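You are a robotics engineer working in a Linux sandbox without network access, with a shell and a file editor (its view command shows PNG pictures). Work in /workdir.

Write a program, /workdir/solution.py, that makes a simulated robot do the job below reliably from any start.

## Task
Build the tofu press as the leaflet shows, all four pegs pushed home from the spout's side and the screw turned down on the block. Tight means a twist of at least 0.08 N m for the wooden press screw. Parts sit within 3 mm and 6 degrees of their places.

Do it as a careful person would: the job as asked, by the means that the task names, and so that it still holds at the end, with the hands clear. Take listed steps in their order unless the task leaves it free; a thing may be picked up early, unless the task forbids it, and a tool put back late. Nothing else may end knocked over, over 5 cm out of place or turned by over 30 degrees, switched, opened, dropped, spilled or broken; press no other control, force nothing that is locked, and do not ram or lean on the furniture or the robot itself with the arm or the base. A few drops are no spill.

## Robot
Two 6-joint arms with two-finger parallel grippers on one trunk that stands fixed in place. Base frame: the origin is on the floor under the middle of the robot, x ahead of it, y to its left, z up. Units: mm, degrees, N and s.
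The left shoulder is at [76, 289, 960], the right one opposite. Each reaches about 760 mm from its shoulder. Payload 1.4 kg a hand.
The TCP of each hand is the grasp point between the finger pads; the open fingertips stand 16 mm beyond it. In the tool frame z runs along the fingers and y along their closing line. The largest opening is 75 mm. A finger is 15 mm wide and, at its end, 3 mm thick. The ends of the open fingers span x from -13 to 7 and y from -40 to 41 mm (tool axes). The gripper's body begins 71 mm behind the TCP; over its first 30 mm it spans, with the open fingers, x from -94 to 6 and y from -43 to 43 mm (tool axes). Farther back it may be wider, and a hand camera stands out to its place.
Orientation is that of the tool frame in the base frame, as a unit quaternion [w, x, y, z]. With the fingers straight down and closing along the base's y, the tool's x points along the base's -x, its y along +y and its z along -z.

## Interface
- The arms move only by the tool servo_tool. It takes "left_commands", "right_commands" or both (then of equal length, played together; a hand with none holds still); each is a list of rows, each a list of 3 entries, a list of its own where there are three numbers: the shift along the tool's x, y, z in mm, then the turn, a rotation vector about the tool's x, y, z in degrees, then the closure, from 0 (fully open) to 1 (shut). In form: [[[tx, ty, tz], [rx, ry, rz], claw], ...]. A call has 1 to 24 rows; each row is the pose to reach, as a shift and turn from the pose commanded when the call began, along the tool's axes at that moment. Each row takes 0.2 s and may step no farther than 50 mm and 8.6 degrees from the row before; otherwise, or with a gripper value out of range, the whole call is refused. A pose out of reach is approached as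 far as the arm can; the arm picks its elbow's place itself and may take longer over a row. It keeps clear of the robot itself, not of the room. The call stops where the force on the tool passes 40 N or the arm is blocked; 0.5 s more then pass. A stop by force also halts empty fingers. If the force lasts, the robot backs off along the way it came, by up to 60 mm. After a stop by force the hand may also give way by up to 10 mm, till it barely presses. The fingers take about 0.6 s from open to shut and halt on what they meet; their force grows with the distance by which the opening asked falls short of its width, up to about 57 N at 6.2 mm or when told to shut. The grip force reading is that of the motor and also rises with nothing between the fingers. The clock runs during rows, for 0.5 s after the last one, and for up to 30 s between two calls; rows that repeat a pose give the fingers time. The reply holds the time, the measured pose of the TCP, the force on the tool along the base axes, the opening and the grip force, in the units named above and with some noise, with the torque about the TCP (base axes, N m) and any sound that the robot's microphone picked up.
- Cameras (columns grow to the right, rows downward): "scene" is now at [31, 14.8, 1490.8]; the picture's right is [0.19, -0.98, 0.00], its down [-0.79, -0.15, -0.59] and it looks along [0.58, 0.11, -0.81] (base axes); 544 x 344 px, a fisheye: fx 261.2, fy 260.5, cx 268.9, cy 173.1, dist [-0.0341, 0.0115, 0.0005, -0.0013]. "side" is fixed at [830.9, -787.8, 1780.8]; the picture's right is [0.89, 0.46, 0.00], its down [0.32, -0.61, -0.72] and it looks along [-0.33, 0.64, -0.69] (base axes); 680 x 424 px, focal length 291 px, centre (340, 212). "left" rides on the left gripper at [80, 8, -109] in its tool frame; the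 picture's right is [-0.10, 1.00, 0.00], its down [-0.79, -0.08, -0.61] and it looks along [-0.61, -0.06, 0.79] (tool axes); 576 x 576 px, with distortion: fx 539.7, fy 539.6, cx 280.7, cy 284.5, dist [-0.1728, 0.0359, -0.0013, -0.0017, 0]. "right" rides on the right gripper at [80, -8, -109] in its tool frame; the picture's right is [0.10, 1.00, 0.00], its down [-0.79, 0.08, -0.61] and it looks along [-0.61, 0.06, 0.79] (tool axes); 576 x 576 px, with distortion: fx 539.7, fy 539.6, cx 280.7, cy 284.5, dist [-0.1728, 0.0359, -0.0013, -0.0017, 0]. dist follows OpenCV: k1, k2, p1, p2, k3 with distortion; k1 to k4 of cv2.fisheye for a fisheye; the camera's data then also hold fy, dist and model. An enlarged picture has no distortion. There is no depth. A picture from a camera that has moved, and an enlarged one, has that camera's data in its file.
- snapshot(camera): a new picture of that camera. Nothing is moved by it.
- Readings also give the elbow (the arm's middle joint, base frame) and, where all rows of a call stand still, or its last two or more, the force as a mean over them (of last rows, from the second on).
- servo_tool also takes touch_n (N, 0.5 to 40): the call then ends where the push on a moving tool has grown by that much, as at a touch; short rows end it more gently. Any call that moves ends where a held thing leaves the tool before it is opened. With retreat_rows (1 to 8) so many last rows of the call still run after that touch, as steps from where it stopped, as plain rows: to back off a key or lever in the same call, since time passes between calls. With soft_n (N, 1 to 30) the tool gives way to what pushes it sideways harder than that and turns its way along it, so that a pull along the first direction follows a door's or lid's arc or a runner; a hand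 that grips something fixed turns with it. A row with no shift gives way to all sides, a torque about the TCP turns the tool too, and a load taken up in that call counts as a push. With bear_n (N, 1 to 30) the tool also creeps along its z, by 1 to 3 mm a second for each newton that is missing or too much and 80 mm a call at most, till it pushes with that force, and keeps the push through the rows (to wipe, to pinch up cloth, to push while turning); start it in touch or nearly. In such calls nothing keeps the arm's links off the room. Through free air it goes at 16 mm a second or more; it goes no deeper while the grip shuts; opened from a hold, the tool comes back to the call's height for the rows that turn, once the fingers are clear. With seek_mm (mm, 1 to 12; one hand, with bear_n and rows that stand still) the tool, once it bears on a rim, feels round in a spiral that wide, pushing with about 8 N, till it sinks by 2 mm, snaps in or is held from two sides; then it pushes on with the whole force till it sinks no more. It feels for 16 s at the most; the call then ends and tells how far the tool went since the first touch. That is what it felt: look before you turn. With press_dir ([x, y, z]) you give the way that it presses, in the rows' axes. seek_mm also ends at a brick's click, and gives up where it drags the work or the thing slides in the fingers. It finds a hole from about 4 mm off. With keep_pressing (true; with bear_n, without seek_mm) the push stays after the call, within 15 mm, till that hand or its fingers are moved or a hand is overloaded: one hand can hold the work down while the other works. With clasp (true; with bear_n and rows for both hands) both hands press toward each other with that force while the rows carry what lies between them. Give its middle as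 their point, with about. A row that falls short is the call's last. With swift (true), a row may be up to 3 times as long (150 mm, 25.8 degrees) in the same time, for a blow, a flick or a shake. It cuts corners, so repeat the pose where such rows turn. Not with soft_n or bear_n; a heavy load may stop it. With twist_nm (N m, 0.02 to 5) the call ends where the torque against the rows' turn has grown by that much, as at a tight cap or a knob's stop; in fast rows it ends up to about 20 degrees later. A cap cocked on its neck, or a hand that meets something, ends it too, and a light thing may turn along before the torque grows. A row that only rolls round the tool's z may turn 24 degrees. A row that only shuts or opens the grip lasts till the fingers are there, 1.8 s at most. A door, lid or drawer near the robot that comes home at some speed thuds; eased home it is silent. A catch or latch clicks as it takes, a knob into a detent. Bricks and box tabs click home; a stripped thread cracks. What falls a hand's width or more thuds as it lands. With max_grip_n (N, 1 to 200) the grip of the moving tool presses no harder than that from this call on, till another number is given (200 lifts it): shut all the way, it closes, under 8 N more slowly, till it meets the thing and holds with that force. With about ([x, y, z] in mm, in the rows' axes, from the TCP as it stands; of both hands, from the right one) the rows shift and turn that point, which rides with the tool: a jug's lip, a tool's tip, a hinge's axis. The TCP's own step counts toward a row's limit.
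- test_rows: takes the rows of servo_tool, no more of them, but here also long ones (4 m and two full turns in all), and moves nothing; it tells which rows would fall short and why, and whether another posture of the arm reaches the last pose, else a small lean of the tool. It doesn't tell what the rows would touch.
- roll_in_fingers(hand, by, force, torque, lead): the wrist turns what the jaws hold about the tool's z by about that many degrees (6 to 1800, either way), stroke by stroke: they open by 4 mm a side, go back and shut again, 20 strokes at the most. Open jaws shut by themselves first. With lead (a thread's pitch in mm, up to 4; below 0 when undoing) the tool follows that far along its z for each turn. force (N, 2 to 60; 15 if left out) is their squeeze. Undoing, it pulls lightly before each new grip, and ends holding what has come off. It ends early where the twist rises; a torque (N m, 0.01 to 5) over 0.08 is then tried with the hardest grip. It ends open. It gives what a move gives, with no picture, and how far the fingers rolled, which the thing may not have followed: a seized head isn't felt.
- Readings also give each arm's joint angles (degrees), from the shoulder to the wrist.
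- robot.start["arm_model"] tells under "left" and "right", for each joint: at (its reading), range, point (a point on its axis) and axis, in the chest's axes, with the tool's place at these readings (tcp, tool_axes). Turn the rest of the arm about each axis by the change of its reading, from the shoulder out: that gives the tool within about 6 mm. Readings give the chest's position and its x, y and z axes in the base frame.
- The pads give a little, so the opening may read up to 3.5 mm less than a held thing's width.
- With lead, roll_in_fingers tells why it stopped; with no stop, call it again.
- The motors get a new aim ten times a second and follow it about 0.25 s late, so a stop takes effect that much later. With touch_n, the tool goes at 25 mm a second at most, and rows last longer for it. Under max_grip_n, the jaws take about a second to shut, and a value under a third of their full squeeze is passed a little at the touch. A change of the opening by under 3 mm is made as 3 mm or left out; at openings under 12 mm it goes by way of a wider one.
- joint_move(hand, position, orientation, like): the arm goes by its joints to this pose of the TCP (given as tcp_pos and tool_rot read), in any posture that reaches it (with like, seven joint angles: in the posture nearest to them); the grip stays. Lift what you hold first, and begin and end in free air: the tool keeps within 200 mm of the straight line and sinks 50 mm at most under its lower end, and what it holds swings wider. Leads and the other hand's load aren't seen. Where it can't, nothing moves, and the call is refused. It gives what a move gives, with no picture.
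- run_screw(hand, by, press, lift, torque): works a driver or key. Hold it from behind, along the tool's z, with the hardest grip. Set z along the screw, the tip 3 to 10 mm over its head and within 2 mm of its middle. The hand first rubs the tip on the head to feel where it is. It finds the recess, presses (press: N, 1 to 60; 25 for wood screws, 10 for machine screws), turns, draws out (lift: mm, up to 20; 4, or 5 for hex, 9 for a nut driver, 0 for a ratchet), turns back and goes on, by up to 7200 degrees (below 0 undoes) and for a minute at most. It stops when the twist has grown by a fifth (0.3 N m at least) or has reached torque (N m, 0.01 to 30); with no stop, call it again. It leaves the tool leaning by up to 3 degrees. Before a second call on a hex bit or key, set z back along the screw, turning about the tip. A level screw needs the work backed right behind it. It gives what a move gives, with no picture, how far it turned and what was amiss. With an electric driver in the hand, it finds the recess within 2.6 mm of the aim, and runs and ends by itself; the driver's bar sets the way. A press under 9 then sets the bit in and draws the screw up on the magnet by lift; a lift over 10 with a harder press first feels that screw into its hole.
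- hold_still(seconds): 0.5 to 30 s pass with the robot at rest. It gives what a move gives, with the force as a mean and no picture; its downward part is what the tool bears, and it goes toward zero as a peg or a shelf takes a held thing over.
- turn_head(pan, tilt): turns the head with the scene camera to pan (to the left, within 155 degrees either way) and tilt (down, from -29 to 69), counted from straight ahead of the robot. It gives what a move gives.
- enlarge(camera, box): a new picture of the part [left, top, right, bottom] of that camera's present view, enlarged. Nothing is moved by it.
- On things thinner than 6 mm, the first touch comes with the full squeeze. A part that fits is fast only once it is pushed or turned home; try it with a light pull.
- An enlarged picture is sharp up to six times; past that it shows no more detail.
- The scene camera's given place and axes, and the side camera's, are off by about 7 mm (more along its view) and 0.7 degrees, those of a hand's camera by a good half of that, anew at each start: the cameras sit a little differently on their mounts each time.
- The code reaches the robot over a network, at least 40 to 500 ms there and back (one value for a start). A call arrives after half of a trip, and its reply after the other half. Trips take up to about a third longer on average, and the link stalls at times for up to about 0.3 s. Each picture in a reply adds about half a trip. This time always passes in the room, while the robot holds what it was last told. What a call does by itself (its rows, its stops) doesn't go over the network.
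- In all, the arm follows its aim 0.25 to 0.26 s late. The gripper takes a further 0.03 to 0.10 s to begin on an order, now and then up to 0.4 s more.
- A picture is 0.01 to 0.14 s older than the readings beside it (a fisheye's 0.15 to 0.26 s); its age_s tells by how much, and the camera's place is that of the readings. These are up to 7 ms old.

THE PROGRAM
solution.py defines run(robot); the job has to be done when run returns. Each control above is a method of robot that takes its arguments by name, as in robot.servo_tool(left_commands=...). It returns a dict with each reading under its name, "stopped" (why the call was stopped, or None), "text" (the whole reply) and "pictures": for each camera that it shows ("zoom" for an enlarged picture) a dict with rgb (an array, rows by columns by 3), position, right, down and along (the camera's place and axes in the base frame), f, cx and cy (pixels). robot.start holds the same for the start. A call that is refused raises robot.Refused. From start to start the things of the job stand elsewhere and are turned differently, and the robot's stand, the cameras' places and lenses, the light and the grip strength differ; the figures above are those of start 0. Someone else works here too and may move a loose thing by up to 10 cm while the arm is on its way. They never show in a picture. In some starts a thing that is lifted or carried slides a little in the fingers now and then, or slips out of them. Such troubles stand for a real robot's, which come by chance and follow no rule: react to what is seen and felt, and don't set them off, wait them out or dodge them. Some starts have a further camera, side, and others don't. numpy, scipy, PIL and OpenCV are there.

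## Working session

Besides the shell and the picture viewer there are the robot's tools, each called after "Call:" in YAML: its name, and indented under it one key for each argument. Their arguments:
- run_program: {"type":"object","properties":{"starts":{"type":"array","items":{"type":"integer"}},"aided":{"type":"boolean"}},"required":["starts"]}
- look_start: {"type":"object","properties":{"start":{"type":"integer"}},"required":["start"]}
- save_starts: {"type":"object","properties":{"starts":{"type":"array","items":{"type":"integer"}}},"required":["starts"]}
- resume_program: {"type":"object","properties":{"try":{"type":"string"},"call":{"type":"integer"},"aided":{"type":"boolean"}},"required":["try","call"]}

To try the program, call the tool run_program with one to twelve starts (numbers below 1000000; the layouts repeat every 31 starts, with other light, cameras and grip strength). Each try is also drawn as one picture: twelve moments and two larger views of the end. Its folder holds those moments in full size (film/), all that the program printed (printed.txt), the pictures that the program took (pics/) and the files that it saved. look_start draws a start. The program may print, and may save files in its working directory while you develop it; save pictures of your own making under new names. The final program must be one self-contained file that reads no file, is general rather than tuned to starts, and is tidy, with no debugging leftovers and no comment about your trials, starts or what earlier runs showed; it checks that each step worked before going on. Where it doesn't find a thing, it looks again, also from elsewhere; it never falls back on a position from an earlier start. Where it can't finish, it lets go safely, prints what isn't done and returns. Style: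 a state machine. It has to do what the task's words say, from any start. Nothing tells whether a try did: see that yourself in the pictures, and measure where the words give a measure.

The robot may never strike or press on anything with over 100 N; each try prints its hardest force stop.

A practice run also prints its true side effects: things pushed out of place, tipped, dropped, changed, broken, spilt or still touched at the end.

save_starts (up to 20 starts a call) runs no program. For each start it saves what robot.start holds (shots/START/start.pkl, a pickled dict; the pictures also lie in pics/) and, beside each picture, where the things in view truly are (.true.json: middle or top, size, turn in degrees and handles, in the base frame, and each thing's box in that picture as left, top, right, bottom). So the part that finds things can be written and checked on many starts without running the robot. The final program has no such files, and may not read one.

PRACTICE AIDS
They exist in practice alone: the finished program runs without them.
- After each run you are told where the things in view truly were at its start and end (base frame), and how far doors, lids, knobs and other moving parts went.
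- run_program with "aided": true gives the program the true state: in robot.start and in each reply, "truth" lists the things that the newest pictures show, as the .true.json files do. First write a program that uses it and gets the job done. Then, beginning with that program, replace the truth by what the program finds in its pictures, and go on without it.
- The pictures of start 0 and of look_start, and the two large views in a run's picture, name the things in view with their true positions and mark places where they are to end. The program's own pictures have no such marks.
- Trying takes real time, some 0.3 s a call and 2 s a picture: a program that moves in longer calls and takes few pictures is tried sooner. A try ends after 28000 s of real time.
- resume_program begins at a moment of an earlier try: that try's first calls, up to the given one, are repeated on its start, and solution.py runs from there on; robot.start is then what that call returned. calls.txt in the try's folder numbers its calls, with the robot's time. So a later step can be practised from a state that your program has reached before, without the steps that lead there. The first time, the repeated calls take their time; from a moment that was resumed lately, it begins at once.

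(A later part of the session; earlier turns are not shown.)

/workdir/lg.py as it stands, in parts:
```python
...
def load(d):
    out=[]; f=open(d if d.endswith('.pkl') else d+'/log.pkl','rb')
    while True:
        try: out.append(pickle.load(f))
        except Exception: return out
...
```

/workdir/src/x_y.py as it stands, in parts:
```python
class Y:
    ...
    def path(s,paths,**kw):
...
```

Call:
run_program:
  starts: [186,187,189,190,191,192,193,195,197,199,201,204]

```text
start 186: the program ran to its end; ended at 1692 s after 1052 calls; force stops 0; side effects: none; picture: runs/030_start186/film.png
truly, at the start (base frame, mm): tofu press base middle [585.0, -87.0, 771.0], turned -84.0 degrees; long side board middle [665.0, 234.0, 781.0], turned -89.0 degrees; long side board middle [610.0, 233.0, 781.0], turned -89.0 degrees; short end board middle [555.0, 277.0, 777.0], turned -89.0 degrees; short end board middle [500.0, 277.0, 777.0], turned -89.0 degrees; slatted drain grate middle [393.0, -369.0, 755.0], turned -92.0 degrees; press lid middle [496.0, -372.0, 776.0], turned -92.0 degrees; round pressure block middle [412.0, 44.0, 753.0], turned 95.0 degrees; press upright middle [641.0, -378.0, 757.0], turned -2.0 degrees; press upright middle [579.0, -376.0, 757.0], turned -2.0 degrees; cross beam middle [503.0, -504.0, 758.0], turned -2.0 degrees; locking peg middle [419.0, 333.0, 755.0], turned -89.0 degrees; locking peg middle [420.0, 289.0, 755.0], turned -89.0 degrees; locking peg middle [420.0, 245.0, 755.0], turned -89.0 degrees; locking peg middle [421.0, 201.0, 755.0], turned -89.0 degrees; wooden press screw middle [416.0, -93.0, 749.0], turned -92.0 degrees
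truly, at the end (base frame, mm): tofu press base middle [456.0, -78.0, 771.0], turned -91.0 degrees; long side board middle [422.0, -78.0, 795.0], turned -91.0 degrees; long side board middle [514.0, -78.0, 795.0], turned -91.0 degrees; short end board middle [468.0, -6.0, 799.0], turned 0.0 degrees; short end board middle [467.0, -148.0, 799.0], turned 0.0 degrees; slatted drain grate middle [468.0, -77.0, 777.0], turned -91.0 degrees; press lid middle [466.0, -78.0, 814.0], turned -91.0 degrees; round pressure block middle [466.0, -78.0, 848.0], turned 154.0 degrees; press upright middle [466.0, -203.0, 840.0], turned 89.0 degrees; press upright middle [469.0, 47.0, 840.0], turned 89.0 degrees; cross beam middle [468.0, -78.0, 881.0], turned 89.0 degrees; locking peg middle [463.0, 47.0, 785.0], turned -91.0 degrees; locking peg middle [461.0, -204.0, 896.0], turned -91.0 degrees; locking peg middle [463.0, 47.0, 896.0], turned -90.0 degrees; locking peg middle [460.0, -202.0, 785.0], turned -91.0 degrees; wooden press screw middle [468.0, -78.0, 894.0], turned 129.0 degrees
The press is built and its screw is tight.

start 187: the program ran to its end; ended at 1805 s after 997 calls; force stops 0; side effects: none; picture: runs/030_start187/film.png
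truly, at the start (base frame, mm): tofu press base middle [538.0, -38.0, 771.0], turned -91.0 degrees; long side board middle [613.0, 288.0, 781.0], turned -88.0 degrees; long side board middle [558.0, 286.0, 781.0], turned -88.0 degrees; short end board middle [501.0, 329.0, 777.0], turned -88.0 degrees; short end board middle [446.0, 327.0, 777.0], turned -88.0 degrees; slatted drain grate middle [357.0, -336.0, 755.0], turned -88.0 degrees; press lid middle [460.0, -332.0, 776.0], turned -88.0 degrees; round pressure block middle [479.0, 186.0, 760.0], turned -167.0 degrees; press upright middle [605.0, -328.0, 757.0], turned 2.0 degrees; press upright middle [543.0, -331.0, 757.0], turned 2.0 degrees; cross beam middle [475.0, -463.0, 758.0], turned 2.0 degrees; locking peg middle [364.0, 380.0, 755.0], turned -88.0 degrees; locking peg middle [366.0, 336.0, 755.0], turned -88.0 degrees; locking peg middle [368.0, 292.0, 755.0], turned -88.0 degrees; locking peg middle [370.0, 248.0, 755.0], turned -88.0 degrees; wooden press screw middle [337.0, -92.0, 749.0], turned -141.0 degrees
truly, at the end (base frame, mm): tofu press base middle [442.0, -56.0, 771.0], turned -90.0 degrees; long side board middle [407.0, -56.0, 795.0], turned -90.0 degrees; long side board middle [500.0, -57.0, 795.0], turned -90.0 degrees; short end board middle [454.0, 15.0, 799.0], turned 0.0 degrees; short end board middle [453.0, -128.0, 799.0], turned 180.0 degrees; slatted drain grate middle [455.0, -55.0, 777.0], turned 90.0 degrees; press lid middle [453.0, -58.0, 814.0], turned 90.0 degrees; round pressure block middle [453.0, -58.0, 848.0], turned -159.0 degrees; press upright middle [452.0, -181.0, 840.0], turned 90.0 degrees; press upright middle [454.0, 68.0, 840.0], turned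 90.0 degrees; cross beam middle [454.0, -56.0, 881.0], turned 90.0 degrees; locking peg middle [448.0, 68.0, 896.0], turned -91.0 degrees; locking peg middle [447.0, -181.0, 896.0], turned -91.0 degrees; locking peg middle [448.0, 69.0, 785.0], turned -90.0 degrees; wooden press screw middle [454.0, -56.0, 894.0], turned 69.0 degrees; press parts tray middle [472.0, -371.0, 745.0], turned -88.0 degrees
fetch: the screw is not where it was expected
The press is built and its screw is tight.

start 189: the program ran to its end; ended at 2084 s after 1083 calls; force stops 0; side effects: none; picture: runs/030_start189/film.png
truly, at the start (base frame, mm): tofu press base middle [570.0, 10.0, 771.0], turned -90.0 degrees; long side board middle [670.0, 325.0, 781.0], turned -90.0 degrees; long side board middle [615.0, 325.0, 781.0], turned -90.0 degrees; short end board middle [560.0, 370.0, 777.0], turned -90.0 degrees; short end board middle [505.0, 370.0, 777.0], turned -90.0 degrees; slatted drain grate middle [392.0, -112.0, 748.0], turned -176.0 degrees; press lid middle [508.0, -276.0, 776.0], turned -93.0 degrees; round pressure block middle [408.0, 4.0, 753.0], turned 51.0 degrees; press upright middle [653.0, -286.0, 757.0], turned -3.0 degrees; press upright middle [591.0, -283.0, 757.0], turned -3.0 degrees; cross beam middle [510.0, -408.0, 758.0], turned -3.0 degrees; locking peg middle [425.0, 427.0, 755.0], turned -90.0 degrees; locking peg middle [425.0, 383.0, 755.0], turned -90.0 degrees; locking peg middle [425.0, 339.0, 755.0], turned -90.0 degrees; locking peg middle [425.0, 295.0, 755.0], turned -90.0 degrees; wooden press screw middle [397.0, 104.0, 749.0], turned -113.0 degrees
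truly, at the end (base frame, mm): tofu press base middle [445.0, 11.0, 771.0], turned -94.0 degrees; long side board middle [410.0, 14.0, 795.0], turned -94.0 degrees; long side board middle [502.0, 7.0, 795.0], turned -94.0 degrees; short end board middle [461.0, 82.0, 799.0], turned 176.0 degrees; short end board middle [451.0, -61.0, 799.0], turned 176.0 degrees; slatted drain grate middle [456.0, 10.0, 777.0], turned -94.0 degrees; press lid middle [457.0, 11.0, 814.0], turned -94.0 degrees; round pressure block middle [458.0, 12.0, 848.0], turned 177.0 degrees; press upright middle [448.0, -114.0, 840.0], turned 86.0 degrees; press upright middle [463.0, 135.0, 840.0], turned 86.0 degrees; cross beam middle [456.0, 11.0, 881.0], turned 86.0 degrees; locking peg middle [442.0, -113.0, 785.0], turned -94.0 degrees; locking peg middle [458.0, 136.0, 896.0], turned -94.0 degrees; locking peg middle [458.0, 136.0, 785.0], turned -94.0 degrees; locking peg middle [442.0, -113.0, 896.0], turned -94.0 degrees; wooden press screw middle [456.0, 11.0, 894.0], turned 106.0 degrees
The press is built and its screw is tight.

start 190: the program ran to its end; ended at 1835 s after 1076 calls; force stops 0; side effects: none; picture: runs/030_start190/film.png
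truly, at the start (base frame, mm): tofu press base middle [594.0, 14.0, 771.0], turned -93.0 degrees; long side board middle [661.0, 338.0, 781.0], turned -90.0 degrees; long side board middle [606.0, 338.0, 781.0], turned -90.0 degrees; short end board middle [552.0, 384.0, 777.0], turned -90.0 degrees; short end board middle [497.0, 384.0, 777.0], turned -90.0 degrees; slatted drain grate middle [384.0, -101.0, 748.0], turned -109.0 degrees; press lid middle [512.0, -277.0, 776.0], turned -94.0 degrees; round pressure block middle [419.0, 153.0, 753.0], turned 17.0 degrees; press upright middle [656.0, -289.0, 757.0], turned -4.0 degrees; press upright middle [594.0, -285.0, 757.0], turned -4.0 degrees; cross beam middle [512.0, -409.0, 758.0], turned -4.0 degrees; locking peg middle [417.0, 441.0, 755.0], turned -90.0 degrees; locking peg middle [417.0, 397.0, 755.0], turned -90.0 degrees; locking peg middle [417.0, 353.0, 755.0], turned -90.0 degrees; locking peg middle [416.0, 309.0, 755.0], turned -90.0 degrees; wooden press screw middle [423.0, 68.0, 749.0], turned 87.0 degrees
truly, at the end (base frame, mm): tofu press base middle [468.0, 31.0, 771.0], turned -93.0 degrees; long side board middle [433.0, 32.0, 795.0], turned -93.0 degrees; long side board middle [525.0, 28.0, 795.0], turned -93.0 degrees; short end board middle [482.0, 101.0, 799.0], turned 178.0 degrees; short end board middle [475.0, -41.0, 799.0], turned 178.0 degrees; slatted drain grate middle [479.0, 29.0, 777.0], turned 87.0 degrees; press lid middle [480.0, 30.0, 814.0], turned -93.0 degrees; round pressure block middle [480.0, 31.0, 848.0], turned 15.0 degrees; press upright middle [473.0, -94.0, 840.0], turned 87.0 degrees; press upright middle [484.0, 155.0, 840.0], turned 87.0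 degrees; cross beam middle [479.0, 31.0, 881.0], turned 87.0 degrees; locking peg middle [468.0, -93.0, 896.0], turned -93.0 degrees; locking peg middle [479.0, 155.0, 785.0], turned -93.0 degrees; locking peg middle [479.0, 156.0, 896.0], turned -93.0 degrees; wooden press screw middle [479.0, 31.0, 894.0], turned 48.0 degrees; drying rack middle [526.0, 339.0, 753.0], turned -90.0 degrees
fetch: the screw is not where it was expected
The press is built and its screw is tight.

start 191: the program ran to its end; ended at 1555 s after 997 calls; force stops 0; side effects: none; picture: runs/030_start191/film.png
truly, at the start (base frame, mm): tofu press base middle [543.0, -90.0, 771.0], turned -87.0 degrees; long side board middle [610.0, 221.0, 781.0], turned -91.0 degrees; long side board middle [555.0, 222.0, 781.0], turned -91.0 degrees; short end board middle [501.0, 268.0, 777.0], turned -91.0 degrees; short end board middle [446.0, 270.0, 777.0], turned -91.0 degrees; slatted drain grate middle [360.0, -390.0, 755.0], turned -86.0 degrees; press lid middle [463.0, -383.0, 776.0], turned -86.0 degrees; round pressure block middle [468.0, 141.0, 760.0], turned -91.0 degrees; press upright middle [608.0, -376.0, 757.0], turned 4.0 degrees; press upright middle [546.0, -380.0, 757.0], turned 4.0 degrees; cross beam middle [482.0, -514.0, 758.0], turned 4.0 degrees; locking peg middle [367.0, 329.0, 755.0], turned -91.0 degrees; locking peg middle [366.0, 285.0, 755.0], turned -91.0 degrees; locking peg middle [365.0, 241.0, 755.0], turned -91.0 degrees; locking peg middle [364.0, 197.0, 755.0], turned -91.0 degrees; wooden press screw middle [346.0, -201.0, 749.0], turned -129.0 degrees
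truly, at the end (base frame, mm): tofu press base middle [463.0, -86.0, 771.0], turned -90.0 degrees; long side board middle [428.0, -87.0, 795.0], turned -90.0 degrees; long side board middle [520.0, -86.0, 795.0], turned -90.0 degrees; short end board middle [474.0, -15.0, 799.0], turned 0.0 degrees; short end board middle [473.0, -158.0, 799.0], turned 0.0 degrees; slatted drain grate middle [475.0, -87.0, 777.0], turned 90.0 degrees; press lid middle [474.0, -88.0, 814.0], turned 90.0 degrees; round pressure block middle [473.0, -87.0, 848.0], turned -71.0 degrees; press upright middle [474.0, -211.0, 840.0], turned 90.0 degrees; press upright middle [474.0, 40.0, 840.0], turned 90.0 degrees; cross beam middle [475.0, -85.0, 881.0], turned 90.0 degrees; locking peg middle [468.0, 39.0, 785.0], turned -90.0 degrees; locking peg middle [469.0, -211.0, 896.0], turned -91.0 degrees; locking peg middle [468.0, 40.0, 896.0], turned -90.0 degrees; locking peg middle [468.0, -210.0, 785.0], turned -90.0 degrees; wooden press screw middle [475.0, -85.0, 894.0], turned 130.0 degrees
The press is built and its screw is tight.

start 192: the program ran to its end; ended at 1811 s after 1071 calls; force stops 0; side effects: none; picture: runs/030_start192/film.png
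truly, at the start (base frame, mm): tofu press base middle [469.0, -140.0, 771.0], turned -90.0 degrees; long side board middle [570.0, 175.0, 781.0], turned -90.0 degrees; long side board middle [515.0, 175.0, 781.0], turned -90.0 degrees; short end board middle [460.0, 220.0, 777.0], turned -90.0 degrees; short end board middle [405.0, 220.0, 777.0], turned -90.0 degrees; slatted drain grate middle [288.0, -226.0, 748.0], turned -178.0 degrees; press lid middle [415.0, -421.0, 776.0], turned -87.0 degrees; round pressure block middle [430.0, 92.0, 760.0], turned -90.0 degrees; press upright middle [560.0, -415.0, 757.0], turned 3.0 degrees; press upright middle [498.0, -418.0, 757.0], turned 3.0 degrees; cross beam middle [433.0, -552.0, 758.0], turned 3.0 degrees; locking peg middle [325.0, 277.0, 755.0], turned -90.0 degrees; locking peg middle [325.0, 233.0, 755.0], turned -90.0 degrees; locking peg middle [325.0, 189.0, 755.0], turned -90.0 degrees; locking peg middle [325.0, 145.0, 755.0], turned -90.0 degrees; wooden press screw middle [476.0, 380.0, 749.0], turned -38.0 degrees
truly, at the end (base frame, mm): tofu press base middle [471.0, -140.0, 771.0], turned -90.0 degrees; long side board middle [436.0, -141.0, 795.0], turned -90.0 degrees; long side board middle [528.0, -141.0, 795.0], turned -90.0 degrees; short end board middle [481.0, -69.0, 799.0], turned 0.0 degrees; short end board middle [481.0, -212.0, 799.0], turned -180.0 degrees; slatted drain grate middle [482.0, -142.0, 777.0], turned -90.0 degrees; press lid middle [482.0, -142.0, 814.0], turned 90.0 degrees; round pressure block middle [482.0, -141.0, 848.0], turned -30.0 degrees; press upright middle [482.0, -265.0, 840.0], turned 90.0 degrees; press upright middle [481.0, -15.0, 840.0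], turned 90.0 degrees; cross beam middle [482.0, -140.0, 881.0], turned 90.0 degrees; locking peg middle [477.0, -266.0, 785.0], turned -90.0 degrees; locking peg middle [475.0, -16.0, 785.0], turned -89.0 degrees; locking peg middle [477.0, -265.0, 896.0], turned -91.0 degrees; locking peg middle [476.0, -15.0, 896.0], turned -90.0 degrees; wooden press screw middle [482.0, -140.0, 894.0], turned 71.0 degrees
The press is built and its screw is tight.

start 193: the program ran to its end; ended at 1952 s after 1062 calls; force stops 0; side effects: none; picture: runs/030_start193/film.png
truly, at the start (base frame, mm): tofu press base middle [532.0, 12.0, 771.0], turned -88.0 degrees; long side board middle [620.0, 325.0, 781.0], turned -90.0 degrees; long side board middle [565.0, 325.0, 781.0], turned -90.0 degrees; short end board middle [510.0, 370.0, 777.0], turned -90.0 degrees; short end board middle [455.0, 370.0, 777.0], turned -90.0 degrees; slatted drain grate middle [369.0, -279.0, 755.0], turned -91.0 degrees; press lid middle [472.0, -281.0, 776.0], turned -91.0 degrees; round pressure block middle [358.0, 106.0, 753.0], turned -24.0 degrees; press upright middle [617.0, -285.0, 757.0], turned -1.0 degrees; press upright middle [555.0, -284.0, 757.0], turned -1.0 degrees; cross beam middle [479.0, -413.0, 758.0], turned -1.0 degrees; locking peg middle [375.0, 427.0, 755.0], turned -90.0 degrees; locking peg middle [375.0, 383.0, 755.0], turned -90.0 degrees; locking peg middle [375.0, 339.0, 755.0], turned -90.0 degrees; locking peg middle [375.0, 295.0, 755.0], turned -90.0 degrees; wooden press screw middle [372.0, 183.0, 772.0], turned 114.0 degrees
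truly, at the end (base frame, mm): tofu press base middle [454.0, 15.0, 771.0], turned -92.0 degrees; long side board middle [419.0, 16.0, 795.0], turned -92.0 degrees; long side board middle [511.0, 13.0, 795.0], turned 88.0 degrees; short end board middle [467.0, 86.0, 799.0], turned 178.0 degrees; short end board middle [462.0, -56.0, 799.0], turned 178.0 degrees; slatted drain grate middle [464.0, 15.0, 777.0], turned -92.0 degrees; press lid middle [464.0, 15.0, 814.0], turned 88.0 degrees; round pressure block middle [463.0, 14.0, 848.0], turned 24.0 degrees; press upright middle [461.0, -110.0, 840.0], turned 88.0 degrees; press upright middle [468.0, 140.0, 840.0], turned 88.0 degrees; cross beam middle [466.0, 16.0, 881.0], turned 88.0 degrees; locking peg middle [463.0, 141.0, 896.0], turned -92.0 degrees; locking peg middle [456.0, -109.0, 896.0], turned -92.0 degrees; locking peg middle [455.0, -109.0, 785.0], turned -91.0 degrees; locking peg middle [463.0, 140.0, 785.0], turned -92.0 degrees; wooden press screw middle [466.0, 16.0, 894.0], turned 108.0 degrees
The press is built and its screw is tight.

start 195: the program ran to its end; ended at 1639 s after 1030 calls; force stops 0; side effects: none; picture: runs/030_start195/film.png
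truly, at the start (base frame, mm): tofu press base middle [563.0, -50.0, 771.0], turned -90.0 degrees; long side board middle [657.0, 273.0, 781.0], turned -90.0 degrees; long side board middle [602.0, 273.0, 781.0], turned -90.0 degrees; short end board middle [547.0, 318.0, 777.0], turned -90.0 degrees; short end board middle [492.0, 318.0, 777.0], turned -90.0 degrees; slatted drain grate middle [412.0, -340.0, 755.0], turned -86.0 degrees; press lid middle [514.0, -333.0, 776.0], turned -86.0 degrees; round pressure block middle [527.0, 179.0, 760.0], turned 10.0 degrees; press upright middle [659.0, -326.0, 757.0], turned 4.0 degrees; press upright middle [597.0, -330.0, 757.0], turned 4.0 degrees; cross beam middle [533.0, -464.0, 758.0], turned 4.0 degrees; locking peg middle [412.0, 375.0, 755.0], turned -90.0 degrees; locking peg middle [412.0, 331.0, 755.0], turned -90.0 degrees; locking peg middle [412.0, 287.0, 755.0], turned -90.0 degrees; locking peg middle [412.0, 243.0, 755.0], turned -90.0 degrees; wooden press screw middle [394.0, 68.0, 749.0], turned -1.0 degrees
truly, at the end (base frame, mm): tofu press base middle [448.0, -65.0, 771.0], turned -89.0 degrees; long side board middle [506.0, -65.0, 795.0], turned -89.0 degrees; long side board middle [413.0, -66.0, 795.0], turned -89.0 degrees; short end board middle [458.0, 6.0, 799.0], turned -179.0 degrees; short end board middle [460.0, -137.0, 799.0], turned -179.0 degrees; slatted drain grate middle [460.0, -67.0, 777.0], turned -90.0 degrees; press lid middle [460.0, -66.0, 814.0], turned -89.0 degrees; round pressure block middle [460.0, -65.0, 848.0], turned 30.0 degrees; press upright middle [461.0, -189.0, 840.0], turned 91.0 degrees; press upright middle [458.0, 61.0, 840.0], turned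 91.0 degrees; cross beam middle [460.0, -64.0, 881.0], turned 91.0 degrees; locking peg middle [455.0, -190.0, 785.0], turned -89.0 degrees; locking peg middle [452.0, 60.0, 785.0], turned -89.0 degrees; locking peg middle [455.0, -189.0, 896.0], turned -90.0 degrees; locking peg middle [452.0, 61.0, 896.0], turned -89.0 degrees; wooden press screw middle [460.0, -64.0, 894.0], turned 70.0 degrees
fit: the base is not where it was expected
The press is built and its screw is tight.

start 197: the program ran to its end; ended at 1568 s after 992 calls; force stops 0; side effects: none; picture: runs/030_start197/film.png
truly, at the start (base frame, mm): tofu press base middle [535.0, -89.0, 771.0], turned -88.0 degrees; long side board middle [620.0, 225.0, 781.0], turned -90.0 degrees; long side board middle [565.0, 225.0, 781.0], turned -90.0 degrees; short end board middle [510.0, 270.0, 777.0], turned -90.0 degrees; short end board middle [455.0, 270.0, 777.0], turned -90.0 degrees; slatted drain grate middle [349.0, -371.0, 755.0], turned -88.0 degrees; press lid middle [452.0, -368.0, 776.0], turned -88.0 degrees; round pressure block middle [355.0, -51.0, 753.0], turned 73.0 degrees; press upright middle [597.0, -365.0, 757.0], turned 2.0 degrees; press upright middle [535.0, -367.0, 757.0], turned 2.0 degrees; cross beam middle [466.0, -499.0, 758.0], turned 2.0 degrees; locking peg middle [375.0, 327.0, 755.0], turned -90.0 degrees; locking peg middle [375.0, 283.0, 755.0], turned -90.0 degrees; locking peg middle [375.0, 239.0, 755.0], turned -90.0 degrees; locking peg middle [375.0, 195.0, 755.0], turned -90.0 degrees; wooden press screw middle [288.0, 120.0, 749.0], turned -117.0 degrees
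truly, at the end (base frame, mm): tofu press base middle [459.0, -86.0, 771.0], turned -90.0 degrees; long side board middle [424.0, -87.0, 795.0], turned -91.0 degrees; long side board middle [516.0, -87.0, 795.0], turned -91.0 degrees; short end board middle [469.0, -158.0, 799.0], turned 0.0 degrees; short end board middle [471.0, -15.0, 799.0], turned 0.0 degrees; slatted drain grate middle [470.0, -86.0, 777.0], turned 89.0 degrees; press lid middle [471.0, -86.0, 814.0], turned 90.0 degrees; round pressure block middle [470.0, -85.0, 848.0], turned -67.0 degrees; press upright middle [469.0, -211.0, 840.0], turned 90.0 degrees; press upright middle [471.0, 39.0, 840.0], turned 90.0 degrees; cross beam middle [470.0, -85.0, 881.0], turned 90.0 degrees; locking peg middle [465.0, 38.0, 785.0], turned -90.0 degrees; locking peg middle [465.0, 40.0, 896.0], turned -90.0 degrees; locking peg middle [463.0, -211.0, 896.0], turned -91.0 degrees; locking peg middle [463.0, -212.0, 785.0], turned -90.0 degrees; wooden press screw middle [470.0, -85.0, 894.0], turned 130.0 degrees
fetch: the upright is not where it was expected
The press is built and its screw is tight.

start 199: the program ran to its end; ended at 1826 s after 997 calls; force stops 0; side effects: none; picture: runs/030_start199/film.png
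truly, at the start (base frame, mm): tofu press base middle [573.0, -49.0, 771.0], turned -89.0 degrees; long side board middle [670.0, 275.0, 781.0], turned -90.0 degrees; long side board middle [615.0, 275.0, 781.0], turned -90.0 degrees; short end board middle [560.0, 320.0, 777.0], turned -90.0 degrees; short end board middle [505.0, 320.0, 777.0], turned -90.0 degrees; slatted drain grate middle [414.0, -316.0, 755.0], turned -91.0 degrees; press lid middle [517.0, -317.0, 776.0], turned -91.0 degrees; round pressure block middle [359.0, 53.0, 753.0], turned -94.0 degrees; press upright middle [662.0, -322.0, 757.0], turned -1.0 degrees; press upright middle [600.0, -321.0, 757.0], turned -1.0 degrees; cross beam middle [525.0, -450.0, 758.0], turned -1.0 degrees; locking peg middle [425.0, 377.0, 755.0], turned -90.0 degrees; locking peg middle [425.0, 333.0, 755.0], turned -90.0 degrees; locking peg middle [425.0, 289.0, 755.0], turned -90.0 degrees; locking peg middle [425.0, 245.0, 755.0], turned -90.0 degrees; wooden press screw middle [479.0, 513.0, 749.0], turned -157.0 degrees
truly, at the end (base frame, mm): tofu press base middle [457.0, -51.0, 771.0], turned -91.0 degrees; long side board middle [422.0, -51.0, 795.0], turned -91.0 degrees; long side board middle [514.0, -53.0, 795.0], turned -91.0 degrees; short end board middle [470.0, 20.0, 799.0], turned 179.0 degrees; short end board middle [466.0, -123.0, 799.0], turned 179.0 degrees; slatted drain grate middle [469.0, -52.0, 777.0], turned 89.0 degrees; press lid middle [469.0, -52.0, 814.0], turned -91.0 degrees; round pressure block middle [469.0, -53.0, 848.0], turned -134.0 degrees; press upright middle [465.0, -177.0, 840.0], turned 89.0 degrees; press upright middle [470.0, 73.0, 840.0], turned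 89.0 degrees; cross beam middle [469.0, -51.0, 881.0], turned 89.0 degrees; locking peg middle [460.0, -176.0, 785.0], turned -91.0 degrees; locking peg middle [465.0, 73.0, 785.0], turned -92.0 degrees; locking peg middle [460.0, -176.0, 896.0], turned -91.0 degrees; locking peg middle [465.0, 74.0, 896.0], turned -91.0 degrees; wooden press screw middle [469.0, -51.0, 894.0], turned 69.0 degrees
The press is built and its screw is tight.

start 201: the program ran to its end; ended at 1849 s after 1048 calls; force stops 0; side effects: none; picture: runs/030_start201/film.png
truly, at the start (base frame, mm): tofu press base middle [574.0, 9.0, 771.0], turned -94.0 degrees; long side board middle [670.0, 325.0, 781.0], turned -90.0 degrees; long side board middle [615.0, 325.0, 781.0], turned -90.0 degrees; short end board middle [560.0, 370.0, 777.0], turned -90.0 degrees; short end board middle [505.0, 370.0, 777.0], turned -90.0 degrees; slatted drain grate middle [422.0, -265.0, 755.0], turned -90.0 degrees; press lid middle [525.0, -265.0, 776.0], turned -90.0 degrees; round pressure block middle [384.0, 63.0, 753.0], turned 149.0 degrees; press upright middle [670.0, -267.0, 757.0], turned 0.0 degrees; press upright middle [608.0, -267.0, 757.0], turned 0.0 degrees; cross beam middle [535.0, -397.0, 758.0], turned 0.0 degrees; locking peg middle [425.0, 427.0, 755.0], turned -90.0 degrees; locking peg middle [425.0, 383.0, 755.0], turned -90.0 degrees; locking peg middle [425.0, 339.0, 755.0], turned -90.0 degrees; locking peg middle [425.0, 295.0, 755.0], turned -90.0 degrees; wooden press screw middle [470.0, 539.0, 749.0], turned -74.0 degrees
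truly, at the end (base frame, mm): tofu press base middle [452.0, 19.0, 771.0], turned -89.0 degrees; long side board middle [417.0, 18.0, 795.0], turned -89.0 degrees; long side board middle [509.0, 19.0, 795.0], turned -89.0 degrees; short end board middle [461.0, 90.0, 799.0], turned 1.0 degrees; short end board middle [463.0, -53.0, 799.0], turned -179.0 degrees; slatted drain grate middle [462.0, 17.0, 777.0], turned -90.0 degrees; press lid middle [462.0, 19.0, 814.0], turned -89.0 degrees; round pressure block middle [462.0, 19.0, 848.0], turned 161.0 degrees; press upright middle [464.0, -106.0, 840.0], turned 91.0 degrees; press upright middle [461.0, 145.0, 840.0], turned 91.0 degrees; cross beam middle [463.0, 19.0, 881.0], turned 91.0 degrees; locking peg middle [458.0, -105.0, 785.0], turned -89.0 degrees; locking peg middle [459.0, -107.0, 896.0], turned -89.0 degrees; locking peg middle [455.0, 144.0, 785.0], turned -89.0 degrees; locking peg middle [456.0, 144.0, 896.0], turned -90.0 degrees; wooden press screw middle [463.0, 19.0, 894.0], turned 110.0 degrees
The press is built and its screw is tight.

start 204: the program ran to its end; ended at 1585 s after 914 calls; force stops 0; side effects: none; picture: runs/030_start204/film.png
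truly, at the start (base frame, mm): tofu press base middle [510.0, -140.0, 771.0], turned -89.0 degrees; long side board middle [612.0, 186.0, 781.0], turned -87.0 degrees; long side board middle [557.0, 183.0, 781.0], turned -87.0 degrees; short end board middle [500.0, 226.0, 777.0], turned -87.0 degrees; short end board middle [445.0, 223.0, 777.0], turned -87.0 degrees; slatted drain grate middle [363.0, -438.0, 755.0], turned -90.0 degrees; press lid middle [466.0, -437.0, 776.0], turned -90.0 degrees; round pressure block middle [476.0, 97.0, 760.0], turned -87.0 degrees; press upright middle [611.0, -438.0, 757.0], turned 0.0 degrees; press upright middle [549.0, -438.0, 757.0], turned 0.0 degrees; cross beam middle [477.0, -569.0, 758.0], turned 0.0 degrees; locking peg middle [363.0, 277.0, 755.0], turned -87.0 degrees; locking peg middle [365.0, 233.0, 755.0], turned -87.0 degrees; locking peg middle [366.0, 189.0, 755.0], turned -87.0 degrees; locking peg middle [368.0, 145.0, 755.0], turned -87.0 degrees; wooden press screw middle [351.0, -269.0, 749.0], turned -1.0 degrees
truly, at the end (base frame, mm): tofu press base middle [451.0, -131.0, 771.0], turned -88.0 degrees; long side board middle [416.0, -132.0, 795.0], turned -89.0 degrees; long side board middle [508.0, -129.0, 795.0], turned -88.0 degrees; short end board middle [460.0, -59.0, 799.0], turned 2.0 degrees; short end board middle [464.0, -202.0, 799.0], turned -178.0 degrees; slatted drain grate middle [461.0, -131.0, 777.0], turned 91.0 degrees; press lid middle [462.0, -129.0, 814.0], turned 92.0 degrees; round pressure block middle [463.0, -129.0, 848.0], turned -86.0 degrees; press upright middle [466.0, -255.0, 840.0], turned 92.0 degrees; press upright middle [459.0, -5.0, 840.0],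 turned 92.0 degrees; cross beam middle [463.0, -130.0, 881.0], turned 92.0 degrees; locking peg middle [453.0, -5.0, 896.0], turned -88.0 degrees; locking peg middle [460.0, -255.0, 896.0], turned -91.0 degrees; locking peg middle [453.0, -6.0, 785.0], turned -88.0 degrees; locking peg middle [460.0, -255.0, 785.0], turned -89.0 degrees; wooden press screw middle [463.0, -130.0, 894.0], turned 131.0 degrees
lay_down: the right arm was stopped: stopped in row 9 (right hand): the held thing left the tool; the commanded pose is now the measured one
The press is built and its screw is tight.
```

```bash
cd /workdir; ls runs/030_start187 runs/030_start187/film; ls runs/030_start187/pics | tail -8; cat runs/030_start187/printed.txt; tail -5 runs/030_start187/calls.txt
```

```text
runs/030_start187:
calls.txt
film
film.png
pics
printed.txt
solution.py

runs/030_start187/film:
00_0s.png
01_61s.png
02_141s.png
03_206s.png
04_286s.png
05_402s.png
06_623s.png
07_866s.png
08_1064s.png
09_1253s.png
10_1547s.png
11_1805s.png
971_zoom.json
971_zoom.png
992_zoom.json
992_zoom.png
995_zoom.json
995_zoom.png
998_zoom.json
998_zoom.png
fetch: the screw is not where it was expected
The press is built and its screw is tight.
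993 1794.3 s enlarge
994 1800.2 s servo_tool
995 1804.0 s servo_tool
996 1804.3 s enlarge
997 1804.9 s enlarge
```

View /workdir/runs/030_start187/film.png

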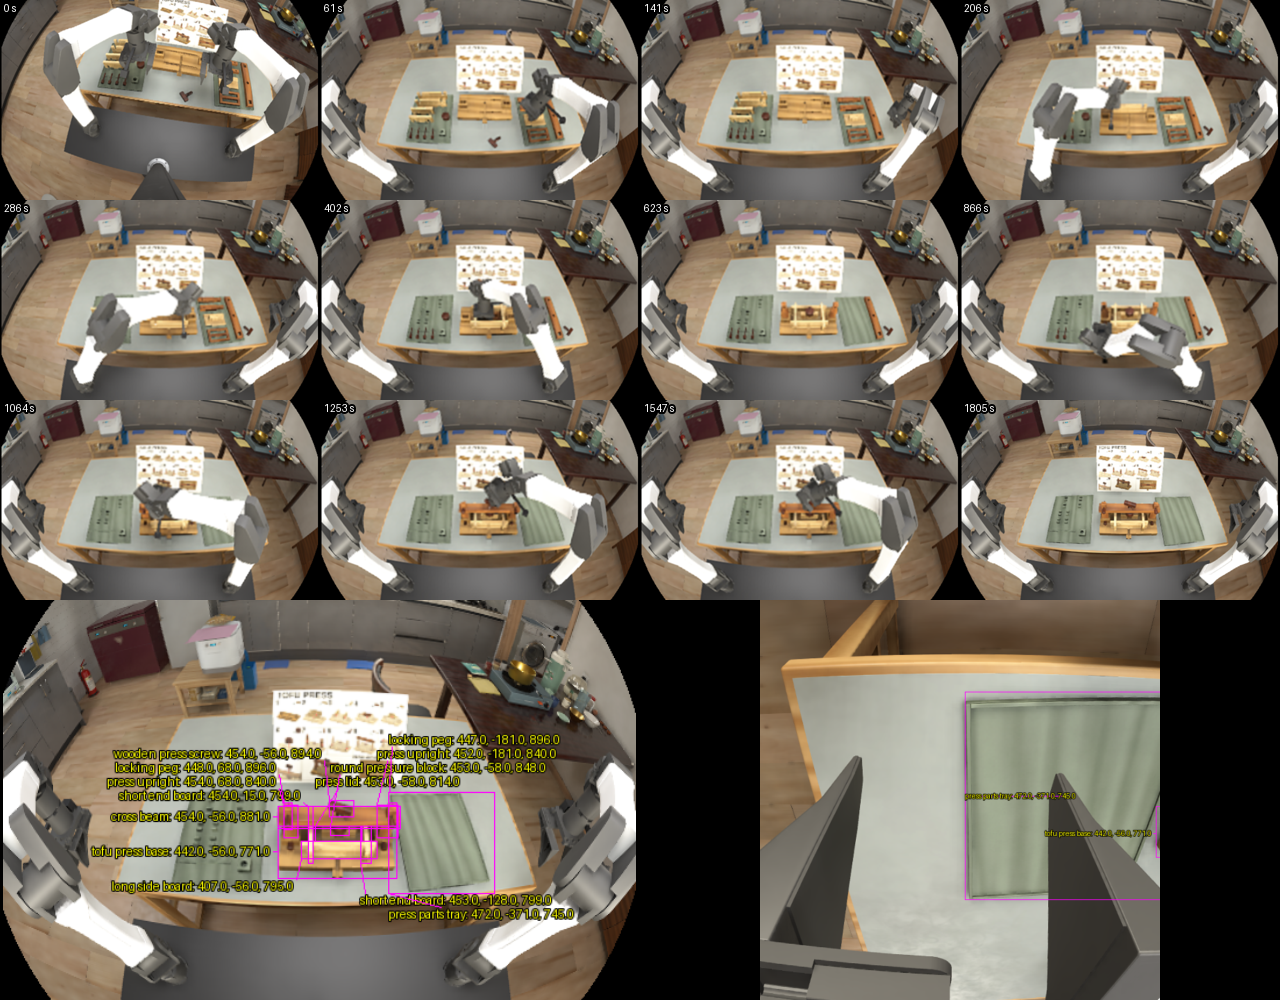

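```bash
cd /workdir; python - <<'E'
import cv2,glob,json,numpy as np,os
rows=[]
for s in (187,190):
    fs=sorted(glob.glob('runs/030_start%d/pics/*_zoom.png'%s),key=lambda f:int(os.path.basename(f).split('_')[0]))
    heads=[f for f in fs if json.load(open(f[:-3]+'json'))['position'][2]>1400]
    print(s,len(fs),[os.path.basename(f) for f in heads[-4:]])
    rows.append(np.hstack([cv2.resize(cv2.imread(f),(520,520)) for f in heads[-3:]]))
cv2.imwrite('pics/m.png',np.vstack(rows))
E
```

```text
187 289 ['1031_zoom.png', '1032_zoom.png', '1054_zoom.png', '1055_zoom.png']
190 292 ['1112_zoom.png', '1113_zoom.png', '1139_zoom.png', '1140_zoom.png']
```

View /workdir/pics/m.png

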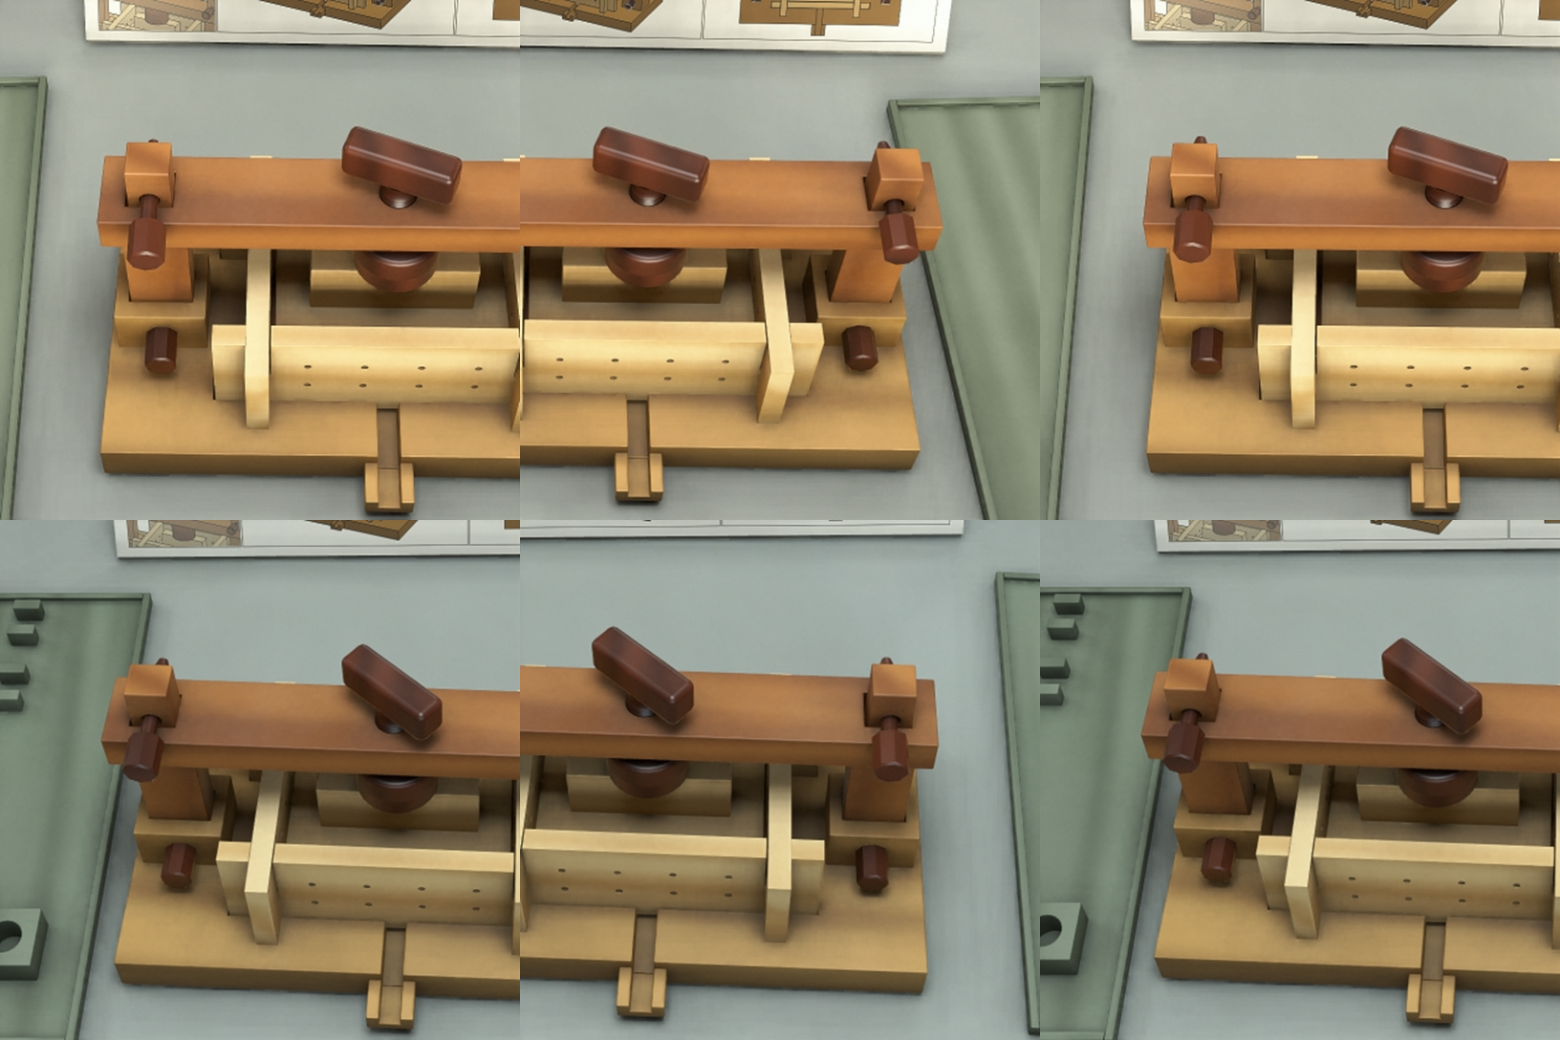

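```bash
cd /workdir && cmp solution.py tidy_030.py && echo same && wc -l solution.py && python3 -m py_compile solution.py && grep -n "open(\|pickle\|truth\|imwrite" solution.py | head; ls; ls -d tries/* 2>/dev/null | tail -15
```

```text
same
2627 solution.py
__pycache__
a1.py
a2.py
a3.py
a4.py
a5.py
a6.py
a7.py
a8.py
b1.py
b2.py
body2.pkl
bp.py
build.sh
c1.py
dbg.py
dev.sh
devprog.py
e_a.py
e_b.py
e_c.py
e_d.py
e_e.py
e_f.py
e_g.py
e_h.py
e_i.py
e_j.py
e_k.py
e_l.py
e_m.py
e_n.py
e_o.py
e_p.py
ed.py
f1.py
f2.py
fake.py
fin.py
fing.pkl
fits_beam.pkl
fits_block.pkl
fits_end_board.pkl
fits_grate.pkl
fits_lid.pkl
fits_long_board.pkl
fits_peg.pkl
fits_screw.pkl
fits_upright.pkl
ft.out
ft.sh
fv.py
g1.py
g2.py
g3.py
g4.py
g5.py
g6.py
g7.py
g8.py
g9.py
h1.py
h2.py
h3.py
h4.py
h5.py
h6.py
h7.py
h8.py
h9.py
i1.py
i2.py
i3.py
i4.py
i5.py
i6.py
j1.py
j10.py
j2.py
j3.py
j4.py
j5.py
j6.py
j7.py
j8.py
j9.py
k1.py
k10.py
k11.py
k12.py
k13.py
k14.py
k15.py
k16.py
k17.py
k18.py
k19.py
k2.py
k20.py
k21.py
k22.py
k23.py
k24.py
k25.py
k26.py
k3.py
k4.py
k5.py
k6.py
k7.py
k8.py
k9.py
kin0.py
lg.py
m1.py
m2.py
m2a.out
m2b.out
m3.py
m4.py
m5.py
mkw.py
mkw2.py
mont.py
mounts.pkl
mv.py
o1.txt
o2.txt
olddev.py
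ov.py
p1.py
ph.py
pics
pk2png.py
prog.py
q1.py
q1a.pkl
q1b.pkl
q2.pkl
q2.py
q3.py
q4.py
q5.py
r_cross.py
rp.py
runs
s1.py
s2.py
s_bang.py
sh.py
shots
smalls.pkl
smoke.py
solution.py
src
src_bak1
src_bak10
src_bak2
src_bak3
src_bak4
src_bak5
src_bak6
src_bak7
src_bak8
src_bak9
st.py
start0
sv.pkl
sv0.py
sv1.py
sv2.pkl
sv2.py
t1.py
t2.py
t3.py
t4.py
t5.py
t6.py
t_cross.py
tidy_030.py
tr.py
v.sh
v1.py
v2.py
v3.py
w_66.pkl
w_71.pkl
wi.py
wi2.py
worlds
xl.py
```

```bash
cd /workdir && grep -n "twist\|torque\|roll_in_fingers\|tight" solution.py | head -50
```

```text
456:    def twist(self, origin):
545:                rows[:, link.slot] += sign * link.twist(origin)
898:    def twist(self, origin):
2228:    def twist(self, move):
2229:        """Turn the screw on by the wrist, in ever smaller steps as it nears the block. Tells whether it is tight.
2240:                      twist_nm=0.6 if goal - done > 2 * least else 5)
2420:        self.tight, self.unsure = False, []
2433:            if self.state in ("fetch", "fit", "lay_down", "tighten") and isinstance(self.move, Move):
2440:        missing += ["peg not home"] * len(self.proud(3)) + ["screw not tight"] * (not self.tight)
2441:        print("Not done: " + ", ".join(missing) if missing else "The press is built and its screw is tight.")
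2448:        first, most = (2.1, 2.8) if self.tight else (3.5, 3.8) if self.strokes else (1.3, 3.8)
2480:        if self.tight:
2494:        return "plan" if self.step else "tighten"
2579:        return "inspect" if self.tight and not self.unsure else "choose"
2581:    def tighten(self):
2586:        if self.hands.take(self.move) and self.hands.twist(self.move):
2589:            self.tight, self.unsure = True, [world.holder(step) for step in STEPS[-3:-1]]
2590:        return "inspect" if self.tight or self.strokes % 4 == 0 else "choose"
```

```bash
cd /workdir && sed -n 2222,2275p solution.py; sed -n 2575,2595p solution.py; ls runs | tail -14
```

```text
        peg.put(world.seat(peg.step) @ peg.step.pose(rest) @ peg.twin, [1.5, 0.4, 0.4, 0.5, 0.5, 0.5], world.base)
        world.base.shake([1.5, 0.7, 0, 0, 0, 0.4])
        arm.glide([tool(rest + 26)], 6, free=False)
        arm.jaws(Planner.PEEK)
        self.confirm(arm, peg)

    def twist(self, move):
        """Turn the screw on by the wrist, in ever smaller steps as it nears the block. Tells whether it is tight.

        The wrist is a soft spring: once the screw stands, the tool lags behind its aim.
        """
        arm, screw, least = move.arm, move.part, self.TIGHT_LAG + 1
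        grip, done, stands = inverse(screw.world()) @ arm.pose, 0.0, 0
        while stands < 2 and (stands or done < move.end - least):
            room = self.world.headroom() - done * PITCH / 360
            goal = done + (least if stands else max(min(25 * (room - 1.8), move.end - done), least))
            angles = np.linspace(done, goal, int((goal - done) / 15) + 2)[1:]
            arm.glide([wound(screw.world(), angle) @ grip for angle in angles], 11, push=(-0.5 * EZ, np.zeros(3)), free=False,
                      twist_nm=0.6 if goal - done > 2 * least else 5)
            done = -gap(screw.world() @ grip, arm.pose)[1][2]
            stands = stands + 1 if goal - done > self.TIGHT_LAG else 0
        screw.put(wound(screw.world(), done), [0.5, 0.5, 0.15, 0.5, 0.5, 3], self.world.base)
        self.let_go(move)
        self.confirm(arm, screw)
        return stands > 0


class Fitting:
    """Brings a held part into its seat."""

    def __init__(self, hands, move, step):
        self.hands, self.world, self.move, self.step = hands, hands.world, move, step
        self.arm, self.part = move.arm, move.part
        self.signs, self.upset, self.lead = move.signs, False, np.zeros(3)

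    def tool(self, relative):
        """The tool's pose that puts the part in a pose relative to its seat."""
        return self.world.seat(self.step) @ relative @ self.move.end @ inverse(self.part.pose)

    def relative(self):
        return inverse(self.world.seat(self.step)) @ self.part.world() @ inverse(self.move.end)

    def left(self):
        """How far the hindmost of the part's leading corners is from home."""
        return ((self.step.tips - carry(self.relative(), self.step.tips)) @ self.step.way).max()

    def strayed(self):
        """How far the part's leading corners are to the side of their way."""
        return (carry(self.relative(), self.step.tips) - self.step.tips) * (1 - np.abs(self.step.way))

    def beside(self):
        """Whether the part is beside its way rather than in it."""
        return np.abs(self.strayed()).max() > 7

        self.pushes += 1
        self.hands.push_home(peg)
        if self.pushes > 5 and peg in self.proud(2.8):
            raise Trouble("the peg does not go home")
        return "inspect" if self.tight and not self.unsure else "choose"

    def tighten(self):
        """One stroke of the screw. Turning works the beam's pegs out a little, so they get another push at the end."""
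        world = self.world
        self.move = self.planner.stroke(world.holder(STEPS[-1]))
        self.strokes += 1
        if self.hands.take(self.move) and self.hands.twist(self.move):
            if world.headroom() > 4:
                raise Trouble("the screw sticks over the block")
            self.tight, self.unsure = True, [world.holder(step) for step in STEPS[-3:-1]]
        return "inspect" if self.tight or self.strokes % 4 == 0 else "choose"

    def inspect(self):
        for arm in self.world.arms:
            self.hands.park(arm)
        self.world.inspect()
029_start183
029_start184
030_start186
030_start187
030_start189
030_start190
030_start191
030_start192
030_start193
030_start195
030_start197
030_start199
030_start201
030_start204
```

```bash
cd /workdir && ls runs/030_start186 && tail -25 runs/030_start186/calls.txt | cut -c1-400; cat runs/030_start186/printed.txt | tail; grep -n "TIGHT_LAG" solution.py | head -2
```

```text
calls.txt
film
film.png
pics
printed.txt
solution.py
1028 1650.1 s enlarge
1029 1656.1 s servo_tool
1030 1657.3 s servo_tool
1031 1657.4 s enlarge
1032 1658.7 s servo_tool
1033 1660.5 s servo_tool
1034 1661.5 s servo_tool
1035 1663.2 s servo_tool
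1036 1664.2 s servo_tool
1037 1666.0 s servo_tool
1038 1667.0 s servo_tool
1039 1667.1 s enlarge
1040 1672.2 s servo_tool
1041 1672.3 s enlarge
1042 1674.3 s servo_tool
1043 1676.1 s servo_tool
1044 1677.5 s servo_tool
1045 1678.5 s servo_tool
1046 1680.6 s servo_tool
1047 1681.6 s servo_tool
1048 1681.7 s enlarge
1049 1687.6 s servo_tool
1050 1691.4 s servo_tool
1051 1691.5 s enlarge
1052 1692.1 s enlarge
The press is built and its screw is tight.
2039:    TIGHT_LAG = 2.2
2233:        arm, screw, least = move.arm, move.part, self.TIGHT_LAG + 1
```

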